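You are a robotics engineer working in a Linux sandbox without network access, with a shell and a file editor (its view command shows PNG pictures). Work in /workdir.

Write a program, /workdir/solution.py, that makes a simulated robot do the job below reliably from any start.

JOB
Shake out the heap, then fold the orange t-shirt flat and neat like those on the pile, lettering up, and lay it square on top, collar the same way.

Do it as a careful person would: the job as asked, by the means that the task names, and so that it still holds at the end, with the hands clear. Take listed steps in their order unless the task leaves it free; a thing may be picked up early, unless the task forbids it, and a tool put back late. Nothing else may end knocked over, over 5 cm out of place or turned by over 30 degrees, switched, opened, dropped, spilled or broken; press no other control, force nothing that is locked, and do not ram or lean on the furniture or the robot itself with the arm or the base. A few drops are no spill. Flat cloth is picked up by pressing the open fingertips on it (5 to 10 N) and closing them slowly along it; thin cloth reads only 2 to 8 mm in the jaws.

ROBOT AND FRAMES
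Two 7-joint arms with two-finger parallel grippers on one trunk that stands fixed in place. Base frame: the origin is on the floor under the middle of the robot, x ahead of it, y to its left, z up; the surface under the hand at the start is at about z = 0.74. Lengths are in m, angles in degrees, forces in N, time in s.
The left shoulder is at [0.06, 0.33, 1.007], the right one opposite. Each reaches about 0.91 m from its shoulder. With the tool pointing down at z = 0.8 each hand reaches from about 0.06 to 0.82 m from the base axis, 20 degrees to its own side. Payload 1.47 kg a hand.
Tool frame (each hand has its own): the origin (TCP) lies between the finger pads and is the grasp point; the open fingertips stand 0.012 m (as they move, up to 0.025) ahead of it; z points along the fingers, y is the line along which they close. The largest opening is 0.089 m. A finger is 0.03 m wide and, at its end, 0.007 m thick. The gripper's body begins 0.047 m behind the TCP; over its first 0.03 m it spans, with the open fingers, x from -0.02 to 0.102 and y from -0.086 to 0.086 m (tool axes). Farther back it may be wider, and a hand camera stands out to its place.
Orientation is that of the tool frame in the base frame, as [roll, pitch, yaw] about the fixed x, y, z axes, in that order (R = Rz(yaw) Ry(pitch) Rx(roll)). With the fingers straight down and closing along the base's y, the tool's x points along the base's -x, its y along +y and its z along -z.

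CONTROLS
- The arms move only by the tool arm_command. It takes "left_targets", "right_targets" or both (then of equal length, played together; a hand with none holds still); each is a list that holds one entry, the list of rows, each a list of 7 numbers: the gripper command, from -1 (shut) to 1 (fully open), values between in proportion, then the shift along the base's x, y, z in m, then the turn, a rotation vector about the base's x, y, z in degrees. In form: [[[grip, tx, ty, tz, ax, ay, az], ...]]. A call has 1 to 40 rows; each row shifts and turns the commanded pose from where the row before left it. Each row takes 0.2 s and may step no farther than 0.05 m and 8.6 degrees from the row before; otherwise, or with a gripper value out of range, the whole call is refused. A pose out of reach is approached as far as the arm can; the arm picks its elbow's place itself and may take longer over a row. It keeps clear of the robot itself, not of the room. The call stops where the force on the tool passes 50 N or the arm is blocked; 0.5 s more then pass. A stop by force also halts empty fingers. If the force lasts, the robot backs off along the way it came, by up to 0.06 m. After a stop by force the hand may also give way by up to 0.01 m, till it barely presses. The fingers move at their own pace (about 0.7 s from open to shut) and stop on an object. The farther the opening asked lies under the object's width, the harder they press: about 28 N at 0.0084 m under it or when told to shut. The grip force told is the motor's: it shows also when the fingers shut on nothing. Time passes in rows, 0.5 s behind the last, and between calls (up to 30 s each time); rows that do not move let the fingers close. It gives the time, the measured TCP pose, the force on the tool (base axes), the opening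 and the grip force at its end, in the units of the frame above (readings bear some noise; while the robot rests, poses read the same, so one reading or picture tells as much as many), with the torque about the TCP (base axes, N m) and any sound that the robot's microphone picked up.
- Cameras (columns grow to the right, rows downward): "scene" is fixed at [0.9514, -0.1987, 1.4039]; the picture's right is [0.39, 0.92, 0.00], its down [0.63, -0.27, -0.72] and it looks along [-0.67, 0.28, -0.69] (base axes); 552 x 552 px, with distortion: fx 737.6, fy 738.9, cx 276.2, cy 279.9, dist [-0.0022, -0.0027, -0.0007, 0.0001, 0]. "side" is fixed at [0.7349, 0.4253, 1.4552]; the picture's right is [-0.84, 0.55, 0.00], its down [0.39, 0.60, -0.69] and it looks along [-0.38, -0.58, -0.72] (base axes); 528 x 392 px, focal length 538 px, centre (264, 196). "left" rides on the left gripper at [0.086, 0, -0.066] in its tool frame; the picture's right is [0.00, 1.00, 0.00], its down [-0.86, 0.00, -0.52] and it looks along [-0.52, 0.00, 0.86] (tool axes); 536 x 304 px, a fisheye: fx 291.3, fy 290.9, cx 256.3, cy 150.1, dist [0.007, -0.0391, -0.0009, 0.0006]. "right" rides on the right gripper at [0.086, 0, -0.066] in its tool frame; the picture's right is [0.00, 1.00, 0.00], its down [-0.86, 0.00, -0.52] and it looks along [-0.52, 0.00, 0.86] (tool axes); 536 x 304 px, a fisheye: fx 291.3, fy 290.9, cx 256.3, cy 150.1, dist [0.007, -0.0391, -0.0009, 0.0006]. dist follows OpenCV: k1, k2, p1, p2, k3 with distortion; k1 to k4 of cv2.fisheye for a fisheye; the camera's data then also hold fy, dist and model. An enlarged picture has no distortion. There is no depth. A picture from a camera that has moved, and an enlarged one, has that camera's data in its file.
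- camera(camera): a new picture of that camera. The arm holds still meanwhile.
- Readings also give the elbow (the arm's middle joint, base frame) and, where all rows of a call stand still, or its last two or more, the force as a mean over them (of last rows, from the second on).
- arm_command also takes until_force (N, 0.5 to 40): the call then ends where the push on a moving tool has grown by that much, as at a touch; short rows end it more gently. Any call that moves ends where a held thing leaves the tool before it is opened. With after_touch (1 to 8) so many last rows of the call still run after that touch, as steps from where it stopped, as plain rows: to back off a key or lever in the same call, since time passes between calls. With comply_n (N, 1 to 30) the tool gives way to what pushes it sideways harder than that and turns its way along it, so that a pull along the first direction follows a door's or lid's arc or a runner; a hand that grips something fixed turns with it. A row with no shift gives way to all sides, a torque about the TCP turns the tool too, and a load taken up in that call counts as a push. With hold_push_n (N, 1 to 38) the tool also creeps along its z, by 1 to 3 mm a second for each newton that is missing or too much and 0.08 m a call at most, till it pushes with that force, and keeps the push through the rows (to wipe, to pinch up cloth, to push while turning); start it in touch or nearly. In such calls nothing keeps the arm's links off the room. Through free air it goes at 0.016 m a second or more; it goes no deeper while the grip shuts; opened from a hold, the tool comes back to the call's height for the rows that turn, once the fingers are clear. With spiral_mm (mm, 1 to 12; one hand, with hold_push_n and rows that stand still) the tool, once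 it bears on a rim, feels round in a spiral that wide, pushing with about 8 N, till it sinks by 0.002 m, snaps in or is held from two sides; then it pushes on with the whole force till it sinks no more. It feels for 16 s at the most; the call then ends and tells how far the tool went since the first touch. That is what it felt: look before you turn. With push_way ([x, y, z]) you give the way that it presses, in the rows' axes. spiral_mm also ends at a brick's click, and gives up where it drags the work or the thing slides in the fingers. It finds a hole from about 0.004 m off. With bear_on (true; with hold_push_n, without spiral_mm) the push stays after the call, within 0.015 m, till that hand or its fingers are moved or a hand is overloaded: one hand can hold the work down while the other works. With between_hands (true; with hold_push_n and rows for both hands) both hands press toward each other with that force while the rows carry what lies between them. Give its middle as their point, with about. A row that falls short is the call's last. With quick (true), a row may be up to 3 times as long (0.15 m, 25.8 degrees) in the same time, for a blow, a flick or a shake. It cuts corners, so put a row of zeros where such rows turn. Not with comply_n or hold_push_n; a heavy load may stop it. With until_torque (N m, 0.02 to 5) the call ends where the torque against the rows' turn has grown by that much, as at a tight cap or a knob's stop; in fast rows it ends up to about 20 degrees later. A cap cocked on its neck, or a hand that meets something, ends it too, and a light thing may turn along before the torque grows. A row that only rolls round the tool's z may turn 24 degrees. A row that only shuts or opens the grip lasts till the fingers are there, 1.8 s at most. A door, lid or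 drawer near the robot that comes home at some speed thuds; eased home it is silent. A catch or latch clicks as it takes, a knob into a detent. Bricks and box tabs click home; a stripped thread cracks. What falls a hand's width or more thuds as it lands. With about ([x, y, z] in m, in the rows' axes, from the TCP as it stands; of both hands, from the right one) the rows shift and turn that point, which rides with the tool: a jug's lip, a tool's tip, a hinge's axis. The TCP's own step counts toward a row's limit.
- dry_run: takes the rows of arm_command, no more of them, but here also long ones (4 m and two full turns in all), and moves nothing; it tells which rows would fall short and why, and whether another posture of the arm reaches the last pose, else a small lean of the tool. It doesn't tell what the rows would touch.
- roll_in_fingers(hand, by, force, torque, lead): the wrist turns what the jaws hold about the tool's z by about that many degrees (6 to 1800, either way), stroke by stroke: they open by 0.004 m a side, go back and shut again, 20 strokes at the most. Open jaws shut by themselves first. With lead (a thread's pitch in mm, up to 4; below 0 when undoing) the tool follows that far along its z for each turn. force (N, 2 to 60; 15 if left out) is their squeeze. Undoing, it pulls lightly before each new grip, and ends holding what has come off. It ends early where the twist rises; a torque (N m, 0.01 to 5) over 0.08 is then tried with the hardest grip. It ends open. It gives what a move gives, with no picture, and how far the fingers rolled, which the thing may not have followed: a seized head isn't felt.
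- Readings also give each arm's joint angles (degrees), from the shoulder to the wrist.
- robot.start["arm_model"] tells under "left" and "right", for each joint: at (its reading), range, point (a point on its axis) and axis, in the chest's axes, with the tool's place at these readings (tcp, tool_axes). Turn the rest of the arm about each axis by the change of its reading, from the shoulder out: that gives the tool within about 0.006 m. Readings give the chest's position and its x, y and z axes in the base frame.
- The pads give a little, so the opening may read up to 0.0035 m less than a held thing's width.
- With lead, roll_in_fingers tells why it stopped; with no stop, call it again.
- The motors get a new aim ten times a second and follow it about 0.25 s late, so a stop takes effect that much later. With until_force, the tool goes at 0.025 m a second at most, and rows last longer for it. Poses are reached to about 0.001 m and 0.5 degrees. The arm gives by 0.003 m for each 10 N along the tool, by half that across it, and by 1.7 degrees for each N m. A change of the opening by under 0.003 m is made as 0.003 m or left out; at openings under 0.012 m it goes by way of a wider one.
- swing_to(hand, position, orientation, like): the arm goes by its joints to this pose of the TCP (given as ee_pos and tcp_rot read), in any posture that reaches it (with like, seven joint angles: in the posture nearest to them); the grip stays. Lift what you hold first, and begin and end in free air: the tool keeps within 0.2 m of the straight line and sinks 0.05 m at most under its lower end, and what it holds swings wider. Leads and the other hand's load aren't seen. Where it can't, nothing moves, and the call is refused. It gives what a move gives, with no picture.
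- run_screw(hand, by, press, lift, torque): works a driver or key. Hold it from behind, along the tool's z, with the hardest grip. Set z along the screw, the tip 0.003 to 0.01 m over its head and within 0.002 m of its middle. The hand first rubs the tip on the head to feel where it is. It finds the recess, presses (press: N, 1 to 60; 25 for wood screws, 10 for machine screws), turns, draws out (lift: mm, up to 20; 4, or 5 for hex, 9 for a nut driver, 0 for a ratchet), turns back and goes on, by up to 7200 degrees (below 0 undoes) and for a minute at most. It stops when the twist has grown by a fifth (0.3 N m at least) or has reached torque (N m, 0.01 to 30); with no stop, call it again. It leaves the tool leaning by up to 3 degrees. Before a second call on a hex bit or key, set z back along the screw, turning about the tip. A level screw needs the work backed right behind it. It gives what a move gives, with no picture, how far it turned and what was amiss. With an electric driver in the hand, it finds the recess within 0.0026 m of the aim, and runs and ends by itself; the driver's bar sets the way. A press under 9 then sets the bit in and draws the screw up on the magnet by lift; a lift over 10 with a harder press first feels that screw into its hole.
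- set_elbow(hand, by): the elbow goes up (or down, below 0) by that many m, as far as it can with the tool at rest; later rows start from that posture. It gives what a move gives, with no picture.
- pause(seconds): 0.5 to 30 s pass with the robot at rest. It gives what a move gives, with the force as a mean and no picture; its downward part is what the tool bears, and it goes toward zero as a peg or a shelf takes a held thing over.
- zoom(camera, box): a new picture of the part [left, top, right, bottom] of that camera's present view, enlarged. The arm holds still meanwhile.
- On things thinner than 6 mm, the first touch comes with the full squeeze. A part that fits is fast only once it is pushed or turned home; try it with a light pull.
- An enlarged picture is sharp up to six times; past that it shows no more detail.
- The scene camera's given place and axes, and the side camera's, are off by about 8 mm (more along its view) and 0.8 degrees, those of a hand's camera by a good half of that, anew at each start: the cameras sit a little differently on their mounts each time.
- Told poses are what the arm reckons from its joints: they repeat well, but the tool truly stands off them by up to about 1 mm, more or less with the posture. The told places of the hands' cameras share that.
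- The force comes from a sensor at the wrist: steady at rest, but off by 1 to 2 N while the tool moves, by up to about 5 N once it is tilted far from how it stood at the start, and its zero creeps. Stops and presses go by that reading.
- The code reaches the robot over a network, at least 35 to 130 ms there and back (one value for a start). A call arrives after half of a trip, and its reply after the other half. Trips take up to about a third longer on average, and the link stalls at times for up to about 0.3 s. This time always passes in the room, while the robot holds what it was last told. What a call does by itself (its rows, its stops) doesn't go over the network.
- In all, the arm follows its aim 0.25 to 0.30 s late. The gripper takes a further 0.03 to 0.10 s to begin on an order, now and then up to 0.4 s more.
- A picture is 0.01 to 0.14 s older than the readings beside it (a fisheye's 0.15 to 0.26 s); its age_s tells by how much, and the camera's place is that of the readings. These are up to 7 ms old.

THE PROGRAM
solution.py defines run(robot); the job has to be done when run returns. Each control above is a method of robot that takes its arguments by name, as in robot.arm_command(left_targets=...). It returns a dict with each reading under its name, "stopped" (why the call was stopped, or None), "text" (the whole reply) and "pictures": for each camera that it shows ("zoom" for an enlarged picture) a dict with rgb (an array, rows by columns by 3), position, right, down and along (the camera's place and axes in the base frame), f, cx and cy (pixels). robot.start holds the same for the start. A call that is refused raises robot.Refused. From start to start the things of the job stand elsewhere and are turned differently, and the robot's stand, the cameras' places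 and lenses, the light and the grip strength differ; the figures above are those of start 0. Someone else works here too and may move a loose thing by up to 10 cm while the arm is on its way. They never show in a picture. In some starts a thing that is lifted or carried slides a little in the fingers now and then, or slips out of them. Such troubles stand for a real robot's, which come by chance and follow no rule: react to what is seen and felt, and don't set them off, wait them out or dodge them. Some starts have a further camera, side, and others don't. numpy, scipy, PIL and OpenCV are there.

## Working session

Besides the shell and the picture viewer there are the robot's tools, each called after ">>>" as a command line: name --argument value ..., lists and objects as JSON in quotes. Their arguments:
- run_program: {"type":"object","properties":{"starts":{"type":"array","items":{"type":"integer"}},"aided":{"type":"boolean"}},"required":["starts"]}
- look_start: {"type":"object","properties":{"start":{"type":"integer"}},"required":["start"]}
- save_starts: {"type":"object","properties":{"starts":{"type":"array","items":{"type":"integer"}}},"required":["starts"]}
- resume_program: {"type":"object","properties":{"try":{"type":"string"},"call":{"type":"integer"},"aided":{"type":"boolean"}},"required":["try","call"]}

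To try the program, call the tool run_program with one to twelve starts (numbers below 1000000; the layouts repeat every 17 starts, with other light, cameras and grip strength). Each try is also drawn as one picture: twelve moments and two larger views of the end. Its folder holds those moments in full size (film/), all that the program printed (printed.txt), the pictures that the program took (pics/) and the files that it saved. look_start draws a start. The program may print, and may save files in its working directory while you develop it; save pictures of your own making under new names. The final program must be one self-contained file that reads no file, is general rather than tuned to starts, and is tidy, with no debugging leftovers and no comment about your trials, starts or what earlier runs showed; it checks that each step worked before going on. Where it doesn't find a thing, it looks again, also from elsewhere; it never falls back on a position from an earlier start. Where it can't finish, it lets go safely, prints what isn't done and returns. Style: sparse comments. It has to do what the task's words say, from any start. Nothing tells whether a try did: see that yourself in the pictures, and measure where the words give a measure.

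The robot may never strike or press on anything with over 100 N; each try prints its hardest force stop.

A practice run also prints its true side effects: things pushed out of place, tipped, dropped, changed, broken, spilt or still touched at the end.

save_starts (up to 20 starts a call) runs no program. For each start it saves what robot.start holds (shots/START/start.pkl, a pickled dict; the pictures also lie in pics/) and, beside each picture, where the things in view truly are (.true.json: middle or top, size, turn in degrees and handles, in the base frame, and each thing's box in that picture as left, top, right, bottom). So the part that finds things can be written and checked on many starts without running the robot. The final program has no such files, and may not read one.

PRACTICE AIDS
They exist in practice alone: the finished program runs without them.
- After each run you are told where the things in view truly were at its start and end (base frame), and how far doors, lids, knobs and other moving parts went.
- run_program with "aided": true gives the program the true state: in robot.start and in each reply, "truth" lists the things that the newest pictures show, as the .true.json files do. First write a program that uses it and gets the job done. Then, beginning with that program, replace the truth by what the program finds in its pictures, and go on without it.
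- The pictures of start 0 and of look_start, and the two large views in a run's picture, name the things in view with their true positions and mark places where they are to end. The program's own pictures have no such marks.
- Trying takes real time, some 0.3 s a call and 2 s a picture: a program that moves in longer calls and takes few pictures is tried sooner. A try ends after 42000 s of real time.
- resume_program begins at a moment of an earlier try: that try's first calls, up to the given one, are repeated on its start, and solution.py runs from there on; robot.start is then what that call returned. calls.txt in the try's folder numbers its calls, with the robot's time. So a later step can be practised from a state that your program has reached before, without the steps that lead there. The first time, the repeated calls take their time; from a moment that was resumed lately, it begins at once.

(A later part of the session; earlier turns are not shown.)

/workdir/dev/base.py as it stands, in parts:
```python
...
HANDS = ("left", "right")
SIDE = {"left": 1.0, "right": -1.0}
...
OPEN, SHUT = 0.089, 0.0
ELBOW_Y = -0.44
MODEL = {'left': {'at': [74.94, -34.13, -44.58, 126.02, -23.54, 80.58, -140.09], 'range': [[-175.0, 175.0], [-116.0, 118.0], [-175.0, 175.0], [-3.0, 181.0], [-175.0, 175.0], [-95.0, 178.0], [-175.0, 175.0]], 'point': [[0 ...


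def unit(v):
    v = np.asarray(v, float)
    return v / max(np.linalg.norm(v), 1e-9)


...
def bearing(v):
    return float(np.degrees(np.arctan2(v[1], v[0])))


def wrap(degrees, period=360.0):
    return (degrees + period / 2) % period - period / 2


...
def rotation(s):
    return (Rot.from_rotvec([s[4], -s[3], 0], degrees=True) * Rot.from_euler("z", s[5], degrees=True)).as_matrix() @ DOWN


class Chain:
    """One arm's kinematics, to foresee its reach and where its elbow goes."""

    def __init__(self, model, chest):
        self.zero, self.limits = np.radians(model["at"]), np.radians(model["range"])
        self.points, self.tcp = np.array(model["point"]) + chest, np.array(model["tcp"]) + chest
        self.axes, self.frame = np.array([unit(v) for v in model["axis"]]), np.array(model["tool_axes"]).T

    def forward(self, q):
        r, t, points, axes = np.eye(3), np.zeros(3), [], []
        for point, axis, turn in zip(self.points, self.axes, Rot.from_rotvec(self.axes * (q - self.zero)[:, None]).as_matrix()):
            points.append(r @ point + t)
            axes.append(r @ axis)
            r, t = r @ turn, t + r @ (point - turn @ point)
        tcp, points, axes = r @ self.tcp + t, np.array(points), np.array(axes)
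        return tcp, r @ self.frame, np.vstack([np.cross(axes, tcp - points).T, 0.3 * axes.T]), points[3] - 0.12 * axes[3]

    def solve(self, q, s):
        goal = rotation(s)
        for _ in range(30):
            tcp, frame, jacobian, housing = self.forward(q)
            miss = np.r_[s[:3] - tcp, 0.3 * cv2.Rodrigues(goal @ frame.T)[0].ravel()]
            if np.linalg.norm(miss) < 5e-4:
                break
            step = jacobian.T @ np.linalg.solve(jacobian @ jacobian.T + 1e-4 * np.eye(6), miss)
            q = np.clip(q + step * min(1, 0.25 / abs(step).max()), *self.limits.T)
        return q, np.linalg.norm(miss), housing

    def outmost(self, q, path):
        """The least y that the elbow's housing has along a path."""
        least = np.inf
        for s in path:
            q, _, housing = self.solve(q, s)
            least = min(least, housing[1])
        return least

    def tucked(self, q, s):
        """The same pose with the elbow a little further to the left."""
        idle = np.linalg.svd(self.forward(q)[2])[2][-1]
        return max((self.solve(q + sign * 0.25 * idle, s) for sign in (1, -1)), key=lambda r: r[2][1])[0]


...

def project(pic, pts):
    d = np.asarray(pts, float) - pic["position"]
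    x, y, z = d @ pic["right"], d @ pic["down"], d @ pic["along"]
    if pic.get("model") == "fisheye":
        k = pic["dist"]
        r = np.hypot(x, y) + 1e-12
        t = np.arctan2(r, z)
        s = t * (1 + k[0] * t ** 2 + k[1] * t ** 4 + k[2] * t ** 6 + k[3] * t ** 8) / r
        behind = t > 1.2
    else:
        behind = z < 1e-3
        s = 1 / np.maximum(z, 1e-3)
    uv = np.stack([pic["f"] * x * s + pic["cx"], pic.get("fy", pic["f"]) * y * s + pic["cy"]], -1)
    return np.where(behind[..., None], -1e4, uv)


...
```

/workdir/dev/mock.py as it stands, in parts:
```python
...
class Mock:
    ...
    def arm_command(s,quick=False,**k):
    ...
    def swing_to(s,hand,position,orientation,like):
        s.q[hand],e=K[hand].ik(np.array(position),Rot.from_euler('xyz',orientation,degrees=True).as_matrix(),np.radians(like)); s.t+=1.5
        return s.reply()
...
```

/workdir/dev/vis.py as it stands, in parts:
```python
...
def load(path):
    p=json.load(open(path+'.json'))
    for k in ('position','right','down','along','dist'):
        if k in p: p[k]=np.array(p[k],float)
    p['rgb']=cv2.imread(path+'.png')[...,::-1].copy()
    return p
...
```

View /workdir/v/t.png

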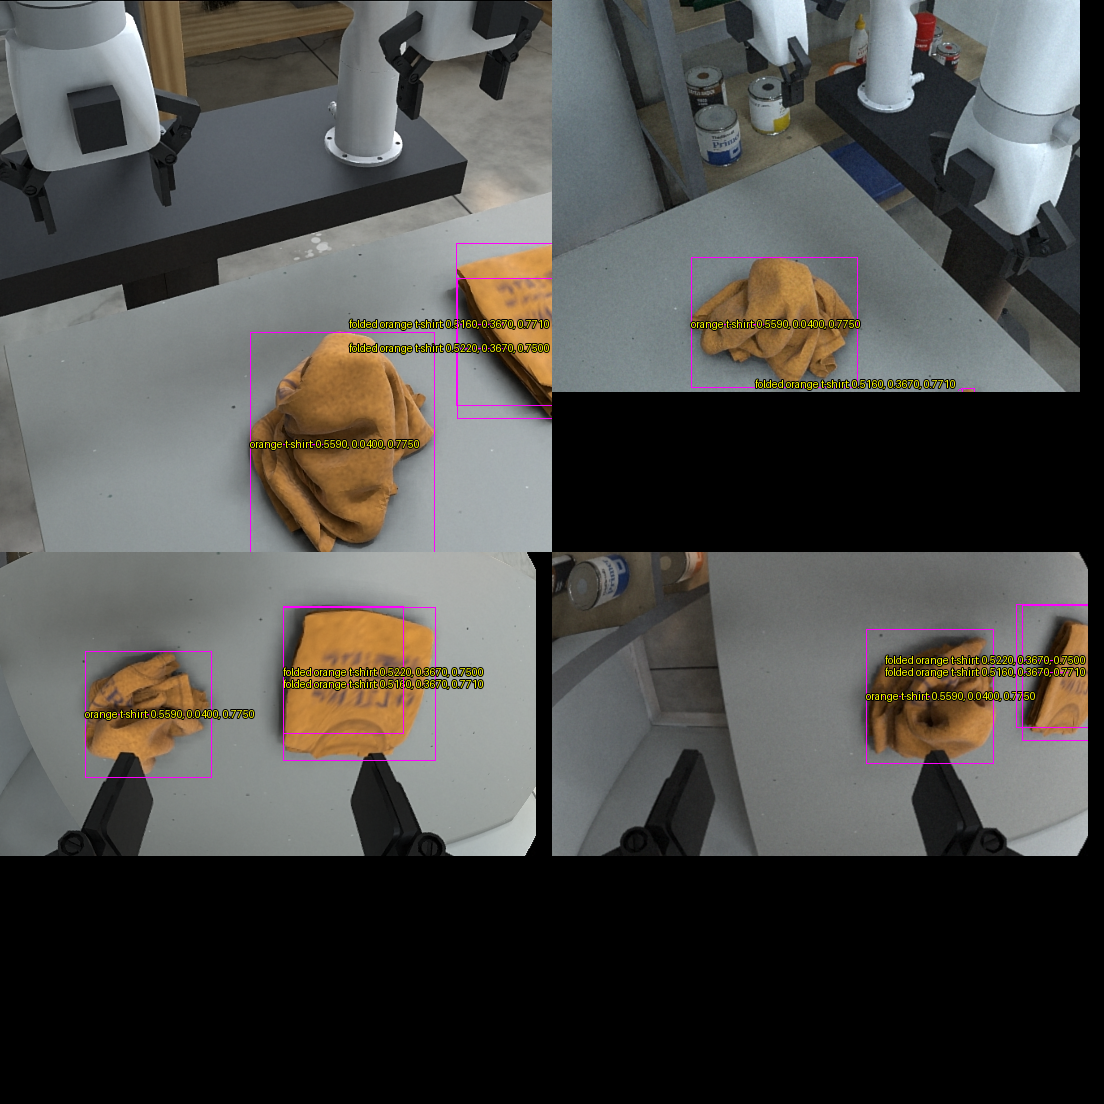

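```bash
cd /workdir; cat dev/e2.py | sed -n 1,200p; grep -v "^cam\|housing" runs/003_start6/printed.txt | cut -c1-230 | sed -n 1,130p
```

```text
def truth(r, name="orange t-shirt"):
    return [t for t in r.get("truth", []) if t["name"] == name]


def run(robot):
    a = Arms(robot)
    print(a.at)
    def cam(c):
        r = robot.camera(camera=c)
        print("cam", c, truth(r), flush=True)
        return r
    heap = truth(robot.start)[0]
    pile = truth(robot.start, "folded orange t-shirt")[0]
    cx, cy, _ = heap["centre"]
    a.move({"left": pose([0.48, 0.22, 1.33], 0, 31), "right": pose([0.48, -0.15, 1.33], 0, 31)}, quick=True)
    cam("left"); cam("right")
    robot.zoom(camera="right", box=[150, 0, 450, 300])
    # table height
    a.move({"right": pose([0.42, -0.18, 0.775], 0, 0, width=0.05)}, quick=True)
    a.move({"right": a.to("right", by=[0, 0, -0.03])}, until_force=4)
    table = a.pos("right")[2]
    a.move({"right": a.to("right", a.pos("right"), width=OPEN), "rows": 4, "ramp": True}, hold_push_n=7)
    a.move({"right": a.to("right", a.pos("right"), width=OPEN), "rows": 4, "ramp": True}, hold_push_n=7)
    a.move({"right": a.to("right", a.pos("right"), width=SHUT), "rows": 8, "ramp": True}, hold_push_n=7)
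    a.move({"right": pose([0.42, -0.18, 0.92], 30, 0, width=0.06)}, {"right": pose([cx, cy, 0.92], 30, 0), "left": pose([0.42, 0.36, 1.12], -75, 100)}, quick=True)
    a.move({"right": pose([cx, cy, heap["top_z"] - 0.035], 30, 0)}, {"right": pose([cx, cy, heap["top_z"] - 0.035], 30, 0, width=SHUT), "rows": 4})
    top = pose([0.55, 0.0, 1.36], 30, 55)
    up = lambda d: pose([0.55, 0.0, 1.36 + d], 30, 55)
    a.move({"right": pose([cx, cy, 1.1], 30, 20), "step": 0.1}, {"right": top, "step": 0.1}, {"right": up(-0.13)}, {"right": up(-0.13)}, {"right": up(0)}, {"right": up(-0.13)}, {"right": up(0)}, {"right": up(0), "rows": 2}, quick=True)
    cam("left"); r = cam("scene")
    t = truth(r)[0]
    low = min(c[2] for c in t["own_corners"] + t["corners"])
    L = 1.36 - low
    print("L", L)
    h_end = max(0.12, L - 0.22)
    a.move({"right": pose([0.62, 0.08, table + L], 30, 55), "left": pose([0.50, 0.25, 1.25], -60, 31, width=OPEN), "step": 0.09},
           {"right": pose([0.40, -0.17, table + h_end], 30, 20), "step": 0.07}, quick=True)
    r = cam("left"); cam("scene")
    top_view = from_above(r["pictures"]["left"], 0.742)
    mask = orangeness(top_view) > 0.62
    mask &= np.linalg.norm(GRID - pile["centre"][:2], axis=-1) > 0.19
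    mask &= (GRID[..., 0] > 0.28) & (GRID[..., 1] > -0.26)
    mask = ndimage.binary_opening(mask, iterations=2)
    pts = GRID[mask]
    hold = a.pos("right")[:2]
    way = unit(np.array([0.62, 0.08]) - hold)
    tip = pts[np.argmax(pts @ way)]
    near = pts[np.linalg.norm(pts - tip, axis=1) < 0.04]
    way = unit(tip - near.mean(0))
    spot = tip - 0.022 * way
    print("tip", tip, way, spot)
    yaw = -35 + wrap(bearing(-way) + 35, 180)
    a.move({"left": pose([*spot, table + 0.05], yaw, 0, width=0.055)}, {"left": pose([*spot, table + 0.004], yaw, 0), "rows": 2}, quick=True)
    cam("left")
    a.move({"left": a.to("left", a.pos("left")), "rows": 2}, {"left": a.to("left", a.pos("left"), width=SHUT), "rows": 6, "ramp": True}, hold_push_n=7)
    cam("left")
    d = L - 0.08
    def both(x, d, z, tilt=50):
        return {h: pose([x, SIDE[h] * d / 2 - 0.02, z], -SIDE[h] * 45, tilt, -SIDE[h] * 20) for h in HANDS}
    a.move({"left": a.to("left", by=[0, 0, 0.1]), "step": 0.06}, {**both(0.52, d, 1.33), "step": 0.09}, quick=True)
    cam("scene")
    for k in range(7):
        d += 0.03
        a.move(both(0.52, d, 1.33))
        pull = (a.force("right")[1] - a.force("left")[1]) / 2
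        print("d", d, "pull", pull)
        if pull > 4:
            break
    cam("scene"); cam("left")
    d -= 0.02
    a.move(both(0.62, d, 1.33), both(0.72, d, 1.25), {**both(0.36, d, 0.82, 10), "step": 0.08}, quick=True)
    a.move({h: a.to(h, width=0.05) for h in HANDS} | {"rows": 2}, {h: pose(a.at[h][:3] + [0, 0, 0.1], -SIDE[h] * 45, 10, width=OPEN) for h in HANDS},
           {"left": pose([0.48, 0.15, 1.33], 0, 31), "right": pose([0.48, -0.15, 1.33], 0, 31)}, quick=True)
    cam("left"); cam("right")
    robot.zoom(camera="right", box=[150, 0, 450, 300])
{'left': array([ 3.8070e-01,  9.3600e-02,  1.1074e+00, -0.0000e+00,  0.0000e+00,
       -1.7990e+02,  8.8800e-02]), 'right': array([ 4.2890e-01, -1.7390e-01,  1.0246e+00, -0.0000e+00, -0.0000e+00,
        1.8000e+02,  8.8800e-02])}
[00:56:52 t=2.6 rows=9 {'quick': True}] stop=None
    l p=[0.48, 0.2196, 1.3306] err=0.001 w=0.0888 f=[0.1, 0.3, 0.3] elbow=[0.02, 0.339, 1.3021] q=[16, -18, 3, 86, -9, 83, 18]
    r p=[0.4796, -0.1496, 1.3299] err=0.001 w=0.0888 f=[0.8, -0.8, 0.9] elbow=[0.0579, -0.3481, 1.3039] q=[47, -13, -12, 80, -20, 86, 31]
[00:57:03 t=5.0 rows=4 {'quick': True}] stop=None
    l p=[0.4798, 0.2192, 1.3301] err=0.001 w=0.0888 f=[0.4, 0.0, 0.1] elbow=[0.02, 0.339, 1.3021] q=[16, -18, 3, 86, -9, 83, 18]
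    r p=[0.4207, -0.1795, 0.7752] err=0.001 w=0.0500 f=[-0.1, 0.3, 0.1] elbow=[0.134, -0.2759, 1.2899] q=[52, 8, -28, 146, 8, 27, 17]
[00:57:08 t=6.5 rows=1 {'until_force': 4}] stop=stopped in row 1 (right hand): the force on the tool changed by as much as was asked; the commanded pose now lies on the row's line, as far along as the tool got
    l p=[0.4798, 0.2193, 1.33] err=0.001 w=0.0888 f=[0.5, -0.1, 0.3] elbow=[0.02, 0.339, 1.3021] q=[16, -18, 3, 86, -9, 83, 18]
    r p=[0.4206, -0.18, 0.7632] err=0.018 w=0.0500 f=[-0.6, -0.2, 1.0] elbow=[0.1421, -0.2671, 1.2861] q=[50, 11, -26, 145, 11, 26, 14]
    ! stopped in row 1 (right hand): the force on the tool changed by as much as was asked; the commanded pose now lies on the row's line, as far along as the tool got
[00:57:15 t=8.4 rows=4 {'hold_push_n': 7}] stop=None
    l p=[0.4797, 0.2193, 1.3301] err=0.001 w=0.0888 f=[0.4, -0.2, 0.1] elbow=[0.02, 0.339, 1.3021] q=[16, -18, 3, 86, -9, 83, 18]
    r p=[0.4209, -0.1799, 0.7525] err=0.011 w=0.0888 f=[-0.7, -0.9, 3.2] elbow=[0.1489, -0.2599, 1.2821] q=[50, 13, -25, 145, 13, 24, 12]
[00:57:19 t=9.8 rows=4 {'hold_push_n': 7}] stop=None
    l p=[0.4796, 0.2194, 1.3301] err=0.001 w=0.0888 f=[0.2, 0.1, 0.4] elbow=[0.02, 0.339, 1.3021] q=[16, -18, 3, 86, -9, 83, 18]
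    r p=[0.4213, -0.1798, 0.7525] err=0.000 w=0.0892 f=[-2.3, -0.8, 6.2] elbow=[0.1489, -0.2599, 1.2821] q=[50, 13, -25, 145, 14, 24, 13]
[00:57:46 t=18.6 rows=8 {'hold_push_n': 7}] stop=None
    l p=[0.4796, 0.2194, 1.3301] err=0.001 w=0.0888 f=[0.4, -0.1, -0.1] elbow=[0.02, 0.339, 1.3021] q=[16, -18, 3, 86, -9, 83, 18]
    r p=[0.4212, -0.1787, 0.7646] err=0.012 w=0.0000 f=[-1.3, 0.9, 7.8] elbow=[0.1409, -0.2691, 1.287] q=[50, 10, -26, 145, 11, 26, 15]
[00:57:54 t=21.6 rows=8 {'quick': True}] stop=None
    l p=[0.42, 0.3589, 1.1196] err=0.001 w=0.0888 f=[-1.3, 0.6, -0.5] elbow=[-0.067, 0.584, 1.0959] q=[53, -74, -79, 140, 32, 63, -101]
    r p=[0.5262, 0.0076, 0.9175] err=0.004 w=0.0600 f=[-0.1, 0.1, 0.1] elbow=[0.171, -0.208, 1.2549] q=[55, 24, -22, 96, 10, 62, 0]
[00:59:32 t=25.8 rows=6 {}] stop=None
    l p=[0.4201, 0.359, 1.1196] err=0.001 w=0.0888 f=[-0.9, 0.6, -0.3] elbow=[-0.0669, 0.584, 1.0969] q=[53, -74, -79, 139, 32, 63, -101]
    r p=[0.527, 0.0111, 0.8311] err=0.001 w=0.0068 f=[0.1, -0.3, 0.5] elbow=[0.191, -0.1869, 1.233] q=[53, 31, -19, 100, 13, 52, -2]
[01:01:05 t=29.9 rows=13 {'quick': True}] stop=None
    l p=[0.4202, 0.359, 1.1196] err=0.001 w=0.0888 f=[-0.9, 0.5, -0.2] elbow=[-0.0669, 0.584, 1.0969] q=[53, -74, -79, 139, 32, 63, -101]
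    r p=[0.5512, 0.0002, 1.359] err=0.002 w=0.0068 f=[0.9, 0.0, -0.2] elbow=[0.0841, -0.3251, 1.3038] q=[56, -6, -19, 86, -10, 46, 9]
L 0.30600000000000005
[01:02:38 t=33.4 rows=10 {'quick': True}] stop=None
    l p=[0.5005, 0.2508, 1.2503] err=0.001 w=0.0888 f=[-0.1, 0.0, -0.2] elbow=[0.0448, 0.4011, 1.2959] q=[50, -20, -40, 94, 11, 81, -51]
    r p=[0.399, -0.1704, 0.8838] err=0.001 w=0.0068 f=[0.3, 0.1, -0.3] elbow=[0.0271, -0.411, 1.291] q=[50, -25, -30, 161, -24, 23, 11]
tip [0.518 0.004] [0.6900925  0.72372117] [ 0.50281796 -0.01192187]
[01:03:54 t=35.8 rows=8 {'quick': True}] stop=None
    l p=[0.5021, -0.0132, 0.7677] err=0.002 w=0.0552 f=[-0.6, -0.4, 4.2] elbow=[0.197, 0.1749, 1.222] q=[53, 34, -16, 106, 14, 42, 75]
    r p=[0.3982, -0.1701, 0.8837] err=0.002 w=0.0068 f=[0.2, 0.3, -0.1] elbow=[0.0269, -0.412, 1.2909] q=[50, -25, -30, 161, -24, 23, 11]
[01:05:53 t=39.1 rows=8 {'hold_push_n': 7}] stop=None
    l p=[0.5048, -0.014, 0.7703] err=0.004 w=0.0108 f=[1.0, 0.0, 7.2] elbow=[0.1959, 0.1759, 1.2229] q=[53, 34, -16, 107, 14, 41, 75]
    r p=[0.3981, -0.1702, 0.8838] err=0.002 w=0.0068 f=[0.2, 0.3, -0.1] elbow=[0.0269, -0.412, 1.2909] q=[50, -25, -30, 161, -24, 23, 11]
[01:07:13 t=41.5 rows=8 {'quick': True}] stop=None
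    l p=[0.5167, 0.0921, 1.3276] err=0.004 w=0.0108 f=[1.4, -8.4, 0.1] elbow=[0.043, 0.394, 1.297] q=[59, -22, -21, 101, -26, 51, -2]
    r p=[0.5179, -0.1262, 1.3317] err=0.007 w=0.0064 f=[-0.3, 7.8, 0.1] elbow=[0.0371, -0.4069, 1.294] q=[58, -25, -23, 101, -24, 53, -6]
[01:07:46 t=42.4 rows=1 {}] stop=None
    l p=[0.5173, 0.1008, 1.3297] err=0.008 w=0.0108 f=[2.3, -16.5, 0.8] elbow=[0.0429, 0.397, 1.2958] q=[60, -22, -22, 100, -24, 52, -4]
    r p=[0.5179, -0.1405, 1.3289] err=0.008 w=0.0072 f=[-0.5, 16.5, 0.0] elbow=[0.0318, -0.4159, 1.2909] q=[58, -26, -24, 103, -23, 52, -8]
d 0.256 pull 16.5
[01:10:15 t=45.2 rows=10 {'quick': True}] stop=None
    l p=[0.3674, 0.0959, 0.8261] err=0.010 w=0.0108 f=[2.5, -22.2, -0.5] elbow=[0.0868, 0.3319, 1.3031] q=[66, -7, -29, 154, -17, 23, 7]
    r p=[0.3674, -0.1412, 0.8258] err=0.010 w=0.0072 f=[-1.9, 22.1, 0.5] elbow=[0.073, -0.3619, 1.303] q=[60, -13, -31, 159, -23, 22, 5]
[01:11:08 t=47.5 rows=7 {'quick': True}] stop=None
    l p=[0.476, 0.1624, 1.3226] err=0.015 w=0.0888 f=[0.4, 0.1, -0.1] elbow=[0.0609, 0.3559, 1.3041] q=[54, -14, -18, 80, -20, 89, 31]
    r p=[0.4767, -0.1619, 1.3242] err=0.014 w=0.0888 f=[1.4, -0.9, 0.8] elbow=[0.0599, -0.3531, 1.3041] q=[51, -13, -16, 80, -20, 88, 32]
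```

```bash
cd /workdir; python3 - <<'EOF'
import re
s=open('dev/base.py').read()
head=s[:s.index('class Chain:')]
tail=s[s.index('def project(pic, pts):'):]
mid='''class Chain:
    """One arm's kinematics, to foresee its reach and where its elbow goes."""

    def __init__(self, model, chest):
        self.zero, self.limits = np.radians(model["at"]), np.radians(model["range"])
        self.points, self.tcp = np.array(model["point"]) + chest, np.array(model["tcp"]) + chest
        self.axes, self.frame = np.array([unit(v) for v in model["axis"]]), np.array(model["tool_axes"]).T
        self.shoulder = self.points[0]

    def forward(self, q):
        r, t, points, axes = np.eye(3), np.zeros(3), [], []
        for point, axis, turn in zip(self.points, self.axes, Rot.from_rotvec(self.axes * (q - self.zero)[:, None]).as_matrix()):
            points.append(r @ point + t)
            axes.append(r @ axis)
            r, t = r @ turn, t + r @ (point - turn @ point)
        tcp, points, axes = r @ self.tcp + t, np.array(points), np.array(axes)
        return tcp, r @ self.frame, np.vstack([np.cross(axes, tcp - points).T, 0.3 * axes.T]), points[3] - 0.12 * axes[3]

    def solve(self, q, s):
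        goal = rotation(s)
        for _ in range(30):
            tcp, frame, jacobian, housing = self.forward(q)
            miss = np.r_[s[:3] - tcp, 0.3 * cv2.Rodrigues(goal @ frame.T)[0].ravel()]
            if np.linalg.norm(miss) < 5e-4:
                break
            step = jacobian.T @ np.linalg.solve(jacobian @ jacobian.T + 1e-4 * np.eye(6), miss)
            q = np.clip(q + step * min(1, 0.1 / abs(step).max()), *self.limits.T)
        return q, np.linalg.norm(miss), housing

    def outmost(self, q, path):
        """The least y that the elbow's housing has along a path."""
        least = np.inf
        for s in path:
            q, _, housing = self.solve(q, s)
            least = min(least, housing[1])
        return least

    def tucked(self, q, s):
        """The same pose with the elbow a little further to the left."""
        idle = np.linalg.svd(self.forward(q)[2])[2][-1]
        return max((self.solve(q + sign * 0.25 * idle, s) for sign in (1, -1)), key=lambda r: r[2][1])[0]

    def stretch(self, s):
        """How far the wrist is from the shoulder."""
        z = rotation(s)[:, 2]
        c = s[:3] - 0.247 * z - self.shoulder
        return np.hypot(c @ z, np.linalg.norm(np.cross(c, z)) - 0.076)

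    def leaned(self, s):
        """The pose, leaning outward as far as its reach needs."""
        s, out = s.copy(), unit(s[:2] - self.shoulder[:2])
        while self.stretch(s) > REACH and s[3:5] @ out < 88:
            s[3:5] += 2 * out
        return s


class Arms:
    def __init__(self, robot):
        self.robot = robot
        self.chain = {h: Chain(MODEL[h], np.array(robot.start["chest position"])) for h in HANDS}
        self.last = robot.start
        self.at = {}
        for h in HANDS:
            r = self.rot(h)
            lean = np.degrees(np.arccos(np.clip(-r[2, 2], -1, 1))) * unit(r[:2, 2])
            flat = Rot.from_rotvec([lean[1], -lean[0], 0], degrees=True).as_matrix() @ r
            joints = self.last[h + "_joint angles"]
            guess = -SIDE[h] * 35 + (joints[6] if h == "left" else -joints[6])
            yaw = guess + wrap(bearing(flat[:2, 0]) - guess)
            self.at[h] = np.r_[self.pos(h), lean, yaw, self.width(h) if self.width(h) > 0.02 else SHUT]

    def pos(self, h):
        return np.array(self.last[h + "_ee_pos"], float)

    def rot(self, h):
        return Rot.from_euler("xyz", self.last[h + "_tcp_rot"], degrees=True).as_matrix()

    def width(self, h):
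        return self.last[h + "_width"]

    def force(self, h):
        return np.array(self.last[h + "_wrist_force"], float)

    def joints(self, h):
        return np.radians(self.last[h + "_joint angles"])

    def here(self, h, by=(0, 0, 0), width=np.nan):
        return np.r_[self.pos(h) + by, self.at[h][3:6], width]

    def plan(self, legs, hands, quick):
        """Each leg maps hands to poses; step is its row length, rows its least number of rows."""
        longest, sharpest = (0.14, 24.0) if quick else (0.047, 8.0)
        at = {h: np.r_[self.pos(h), self.at[h][3:]] for h in hands}
        paths = {h: [self.chain[h].leaned(at[h])] for h in hands}
        for leg in legs:
            goal = {h: np.where(np.isnan(leg.get(h, at[h])), at[h], leg.get(h, at[h])) for h in hands}
            n = int(np.ceil(max(leg.get("rows", 1), *(np.linalg.norm((goal[h] - at[h])[:3]) / leg.get("step", longest) for h in hands))))
            while True:
                part = {h: [self.chain[h].leaned(at[h] + (goal[h] - at[h]) * k / n) for k in range(1, n + 1)] for h in hands}
                turns = [Rot.from_matrix([rotation(s) for s in [paths[h][-1]] + part[h]]) for h in hands]
                if max((r[1:] * r[:-1].inv()).magnitude().max() for r in turns) <= np.radians(sharpest):
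                    break
                n += 1
            for h in hands:
                paths[h] += part[h] if leg.get("ramp") else [np.r_[s[:6], goal[h][6]] for s in part[h]]
            at = goal
        return {h: paths[h][1:] for h in hands}, at

    def move(self, *legs, **options):
        hands = [h for h in HANDS if any(h in leg for leg in legs)]
        paths, goal = self.plan(legs, hands, options.get("quick"))
        if "right" in hands and "hold_push_n" not in options:
            self.clear_rack(paths["right"])
        rows = {h: [] for h in hands}
        sharpest = 25.5 if options.get("quick") else 8.5
        for h in hands:
            p, r = self.pos(h), self.rot(h)
            for s in paths[h]:
                shift, turn = s[:3] - p, Rot.from_matrix(rotation(s) @ r.T).as_rotvec(degrees=True)
                turn *= min(1.0, sharpest / max(np.linalg.norm(turn), 1e-9))
                rows[h].append([float(v) for v in np.r_[np.clip(2 * s[6] / OPEN - 1, -1, 1), shift, turn]])
                p, r = s[:3], Rot.from_rotvec(turn, degrees=True).as_matrix() @ r
            self.at[h] = goal[h]
        for k in range(0, len(rows[hands[0]]), 40):
            self.last = self.robot.arm_command(**{h + "_targets": [rows[h][k:k + 40]] for h in hands}, **options)
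            self.log(len(rows[hands[0]]), options)
            if self.last["stopped"]:
                break
        return self.last

    def clear_rack(self, path):
        """The rack stands close to the right elbow, so lean that inward before a path that would bring it out."""
        chain, q = self.chain["right"], self.joints("right")
        first = self.foreseen = chain.outmost(q, path)
        if first > min(ELBOW_Y, chain.forward(q)[3][1] - 0.001):
            return
        here = chain.leaned(self.here("right"))
        best = first, q
        for _ in range(10):
            q = chain.tucked(q, here)
            best = max(best, (chain.outmost(q, path), q), key=lambda b: b[0])
            if best[0] > ELBOW_Y + 0.03:
                break
        print("TUCK", round(first, 3), "->", round(best[0], 3), np.degrees(best[1]).round(), "z", here[2].round(3))
        self.foreseen = best[0]
        if best[0] > first:
            self.swing("right", here, best[1])

    def swing(self, h, s, q):
        self.last = self.robot.swing_to(hand=h, position=s[:3].tolist(), like=np.degrees(q).tolist(),
                                        orientation=Rot.from_matrix(rotation(s)).as_euler("xyz", degrees=True).tolist())
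        self.log(0, "swing")

    def log(self, n, options):
        r = self.last
        print("[%s t=%.1f rows=%d %s] stop=%s" % (time.strftime("%H:%M:%S"), r["clock"], n, options, r["stopped"]))
        for h in HANDS:
            print("    %s p=%s err=%.3f w=%.4f f=%s q=%s" % (h[0], r[h + "_ee_pos"], np.linalg.norm(self.pos(h) - self.at[h][:3]), r[h + "_width"], r[h + "_wrist_force"], [round(v) for v in r[h + "_joint angles"]]))
        print("      housing y %.3f foreseen %.3f" % (self.chain["right"].forward(self.joints("right"))[3][1], getattr(self, "foreseen", 0)))
        for line in r["text"].splitlines():
            if not line.startswith(("left_", "right_", "clock", "chest", "left joints", "right joints", "hardest", "stops so")):
                print("    !", line)
        print(end="", flush=True)


'''
head=head.replace("ELBOW_Y = -0.44\n","ELBOW_Y = -0.44\nREACH = 0.63\n")
open('dev/base.py','w').write(head+mid+tail)
EOF
python3 - <<'EOF'
import pickle
S=pickle.load(open('/workdir/shots/0/start.pkl','rb'))
print(S.keys()); 
for n in range(17):
    S=pickle.load(open(f'/workdir/shots/{n}/start.pkl','rb')); print(n,S.get('chest position'),S.get('chest_position'),S['left_ee_pos'],S['right_ee_pos'],S['right_joint angles'],list(S['pictures']))
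EOF
grep "^cam" runs/003_start6/printed.txt | cut -c1-700 | tail -3
```

```text
dict_keys(['stopped', 'text', 'clock', 'left_ee_pos', 'left_tcp_rot', 'left_wrist_force', 'left_ft_torque', 'left_width', 'left_grasp_force', 'left_joint angles', 'left_elbow', 'right_ee_pos', 'right_tcp_rot', 'right_wrist_force', 'right_ft_torque', 'right_width', 'right_grasp_force', 'right_joint angles', 'right_elbow', 'chest position', 'chest axes', 'pictures', 'arm_model'])
0 [0.0001, 0.0, 1.0069] None [0.4076, 0.2199, 1.0379] [0.4422, -0.1373, 1.0331] [83.3, -16.4, -50.3, 116.4, -13.0, 74.6, -142.3] ['scene', 'right', 'left', 'side']
1 [0.0001, -0.0, 1.0072] None [0.4393, 0.1479, 1.0068] [0.4406, -0.1419, 1.0604] [56.1, -12.0, -26.7, 112.9, -5.5, 78.0, -148.9] ['scene', 'right', 'left', 'side']
2 [0.0, 0.0002, 1.0068] None [0.3688, 0.1325, 1.0948] [0.4394, -0.146, 1.0469] [55.6, -12.6, -26.7, 115.6, -5.8, 75.9, -149.1] ['scene', 'right', 'left', 'side']
3 [0.0, 0.0001, 1.0069] None [0.4207, 0.1933, 1.0332] [0.4183, -0.1984, 1.0902] [20.9, -18.7, -0.6, 115.6, -0.2, 82.9, -159.6] ['scene', 'right', 'left', 'side']
4 [-0.0001, -0.0001, 1.007] None [0.4344, 0.1594, 1.0237] [0.4171, -0.1999, 1.0784] [20.9, -19.1, -0.8, 117.9, -0.2, 81.2, -159.8] ['scene', 'right', 'left', 'side']
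5 [0.0, 0.0001, 1.0069] None [0.4242, 0.1846, 1.0439] [0.3717, -0.1232, 1.1104] [44.1, -19.8, -8.4, 113.0, -2.9, 86.6, -143.7] ['scene', 'right', 'left', 'side']
6 [-0.0, -0.0, 1.0069] None [0.3807, 0.0936, 1.1074] [0.4289, -0.1739, 1.0246] [82.3, -25.3, -49.9, 122.2, -19.8, 75.6, -139.7] ['scene', 'right', 'left', 'side']
7 [0.0, 0.0, 1.0071] None [0.4474, 0.1187, 1.0145] [0.4113, -0.2119, 1.0682] [63.0, -26.9, -34.9, 120.8, -15.2, 82.1, -146.8] ['scene', 'right', 'left', 'side']
8 [0.0, 0.0002, 1.007] None [0.3779, 0.1029, 1.1138] [0.4183, -0.1971, 1.0498] [81.2, -31.3, -47.7, 121.3, -22.8, 81.6, -138.6] ['scene', 'right', 'left', 'side']
9 [-0.0002, 0.0001, 1.007] None [0.4236, 0.1861, 1.0464] [0.4227, -0.1885, 1.0124] [81.2, -28.7, -50.0, 125.8, -22.5, 74.8, -138.9] ['scene', 'right', 'left', 'side']
10 [0.0001, -0.0, 1.0069] None [0.4164, 0.2024, 1.0518] [0.4116, -0.2113, 1.0264] [20.3, -20.8, -1.4, 127.8, -0.6, 73.1, -160.8] ['scene', 'right', 'left', 'side']
11 [0.0001, -0.0, 1.007] None [0.4326, 0.163, 1.07] [0.4126, -0.2102, 1.0631] [62.4, -26.4, -34.8, 121.3, -14.8, 81.1, -147.1] ['scene', 'right', 'left', 'side']
12 [0.0001, -0.0001, 1.0069] None [0.3697, 0.1285, 1.079] [0.4364, -0.1536, 1.0445] [55.5, -14.0, -27.0, 117.1, -6.5, 75.5, -149.2] ['scene', 'right', 'left', 'side']
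13 [-0.0001, 0.0002, 1.007] None [0.3635, 0.1471, 1.1061] [0.4299, -0.1713, 1.0296] [42.8, -15.5, -17.4, 121.9, -4.8, 73.0, -152.6] ['scene', 'right', 'left', 'side']
14 [-0.0001, 0.0, 1.0071] None [0.3771, 0.1065, 1.0764] [0.4774, -0.2827, 1.0227] [69.5, -21.2, -54.7, 119.1, -17.9, 74.4, -158.3] ['scene', 'right', 'left', 'side']
15 [-0.0001, -0.0001, 1.007] None [0.4679, 0.2581, 1.0079] [0.3536, -0.168, 1.0937] [23.3, -27.5, 4.1, 122.1, 1.9, 85.5, -153.2] ['scene', 'right', 'left', 'side']
16 [-0.0001, 0.0001, 1.0068] None [0.4335, 0.1604, 1.018] [0.3465, -0.1831, 1.1109] [19.4, -29.7, 5.5, 120.7, 2.7, 88.8, -155.8] ['scene', 'right', 'left', 'side']
cam left [{'name': 'orange t-shirt', 'centre': [0.536, -0.023, 1.271], 'corners': [[0.5, 0.105, 1.313], [0.522, -0.171, 1.169], [0.561, -0.177, 1.127], [0.565, 0.132, 1.296]], 'top_z': 1.351, 'own_corners': [[0.52, -0.151, 1.071], [0.539, -0.098, 1.179], [0.543, 0.089, 1.277], [0.534, 0.104, 1.293]], 'lies_open': 0.12, 'neck': [0.55, 0.069, 1.315]}]
cam left [{'name': 'orange t-shirt', 'centre': [0.354, 0.037, 0.763], 'corners': [[0.298, 0.15, 0.754], [0.394, -0.184, 0.745], [0.488, -0.136, 0.75], [0.361, 0.206, 0.77]], 'top_z': 0.826, 'own_corners': [[0.481, -0.139, 0.742], [0.413, -0.049, 0.75], [0.347, 0.129, 0.75], [0.351, 0.153, 0.752]], 'lies_open': 0.24, 'neck': [0.392, 0.12, 0.762]}]
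cam right [{'name': 'orange t-shirt', 'centre': [0.354, 0.037, 0.763], 'corners': [[0.298, 0.15, 0.754], [0.394, -0.184, 0.745], [0.488, -0.136, 0.75], [0.361, 0.206, 0.77]], 'top_z': 0.826, 'own_corners': [[0.481, -0.139, 0.742], [0.413, -0.049, 0.75], [0.347, 0.129, 0.75], [0.351, 0.153, 0.752]], 'lies_open': 0.24, 'neck': [0.392, 0.12, 0.762]}]
```

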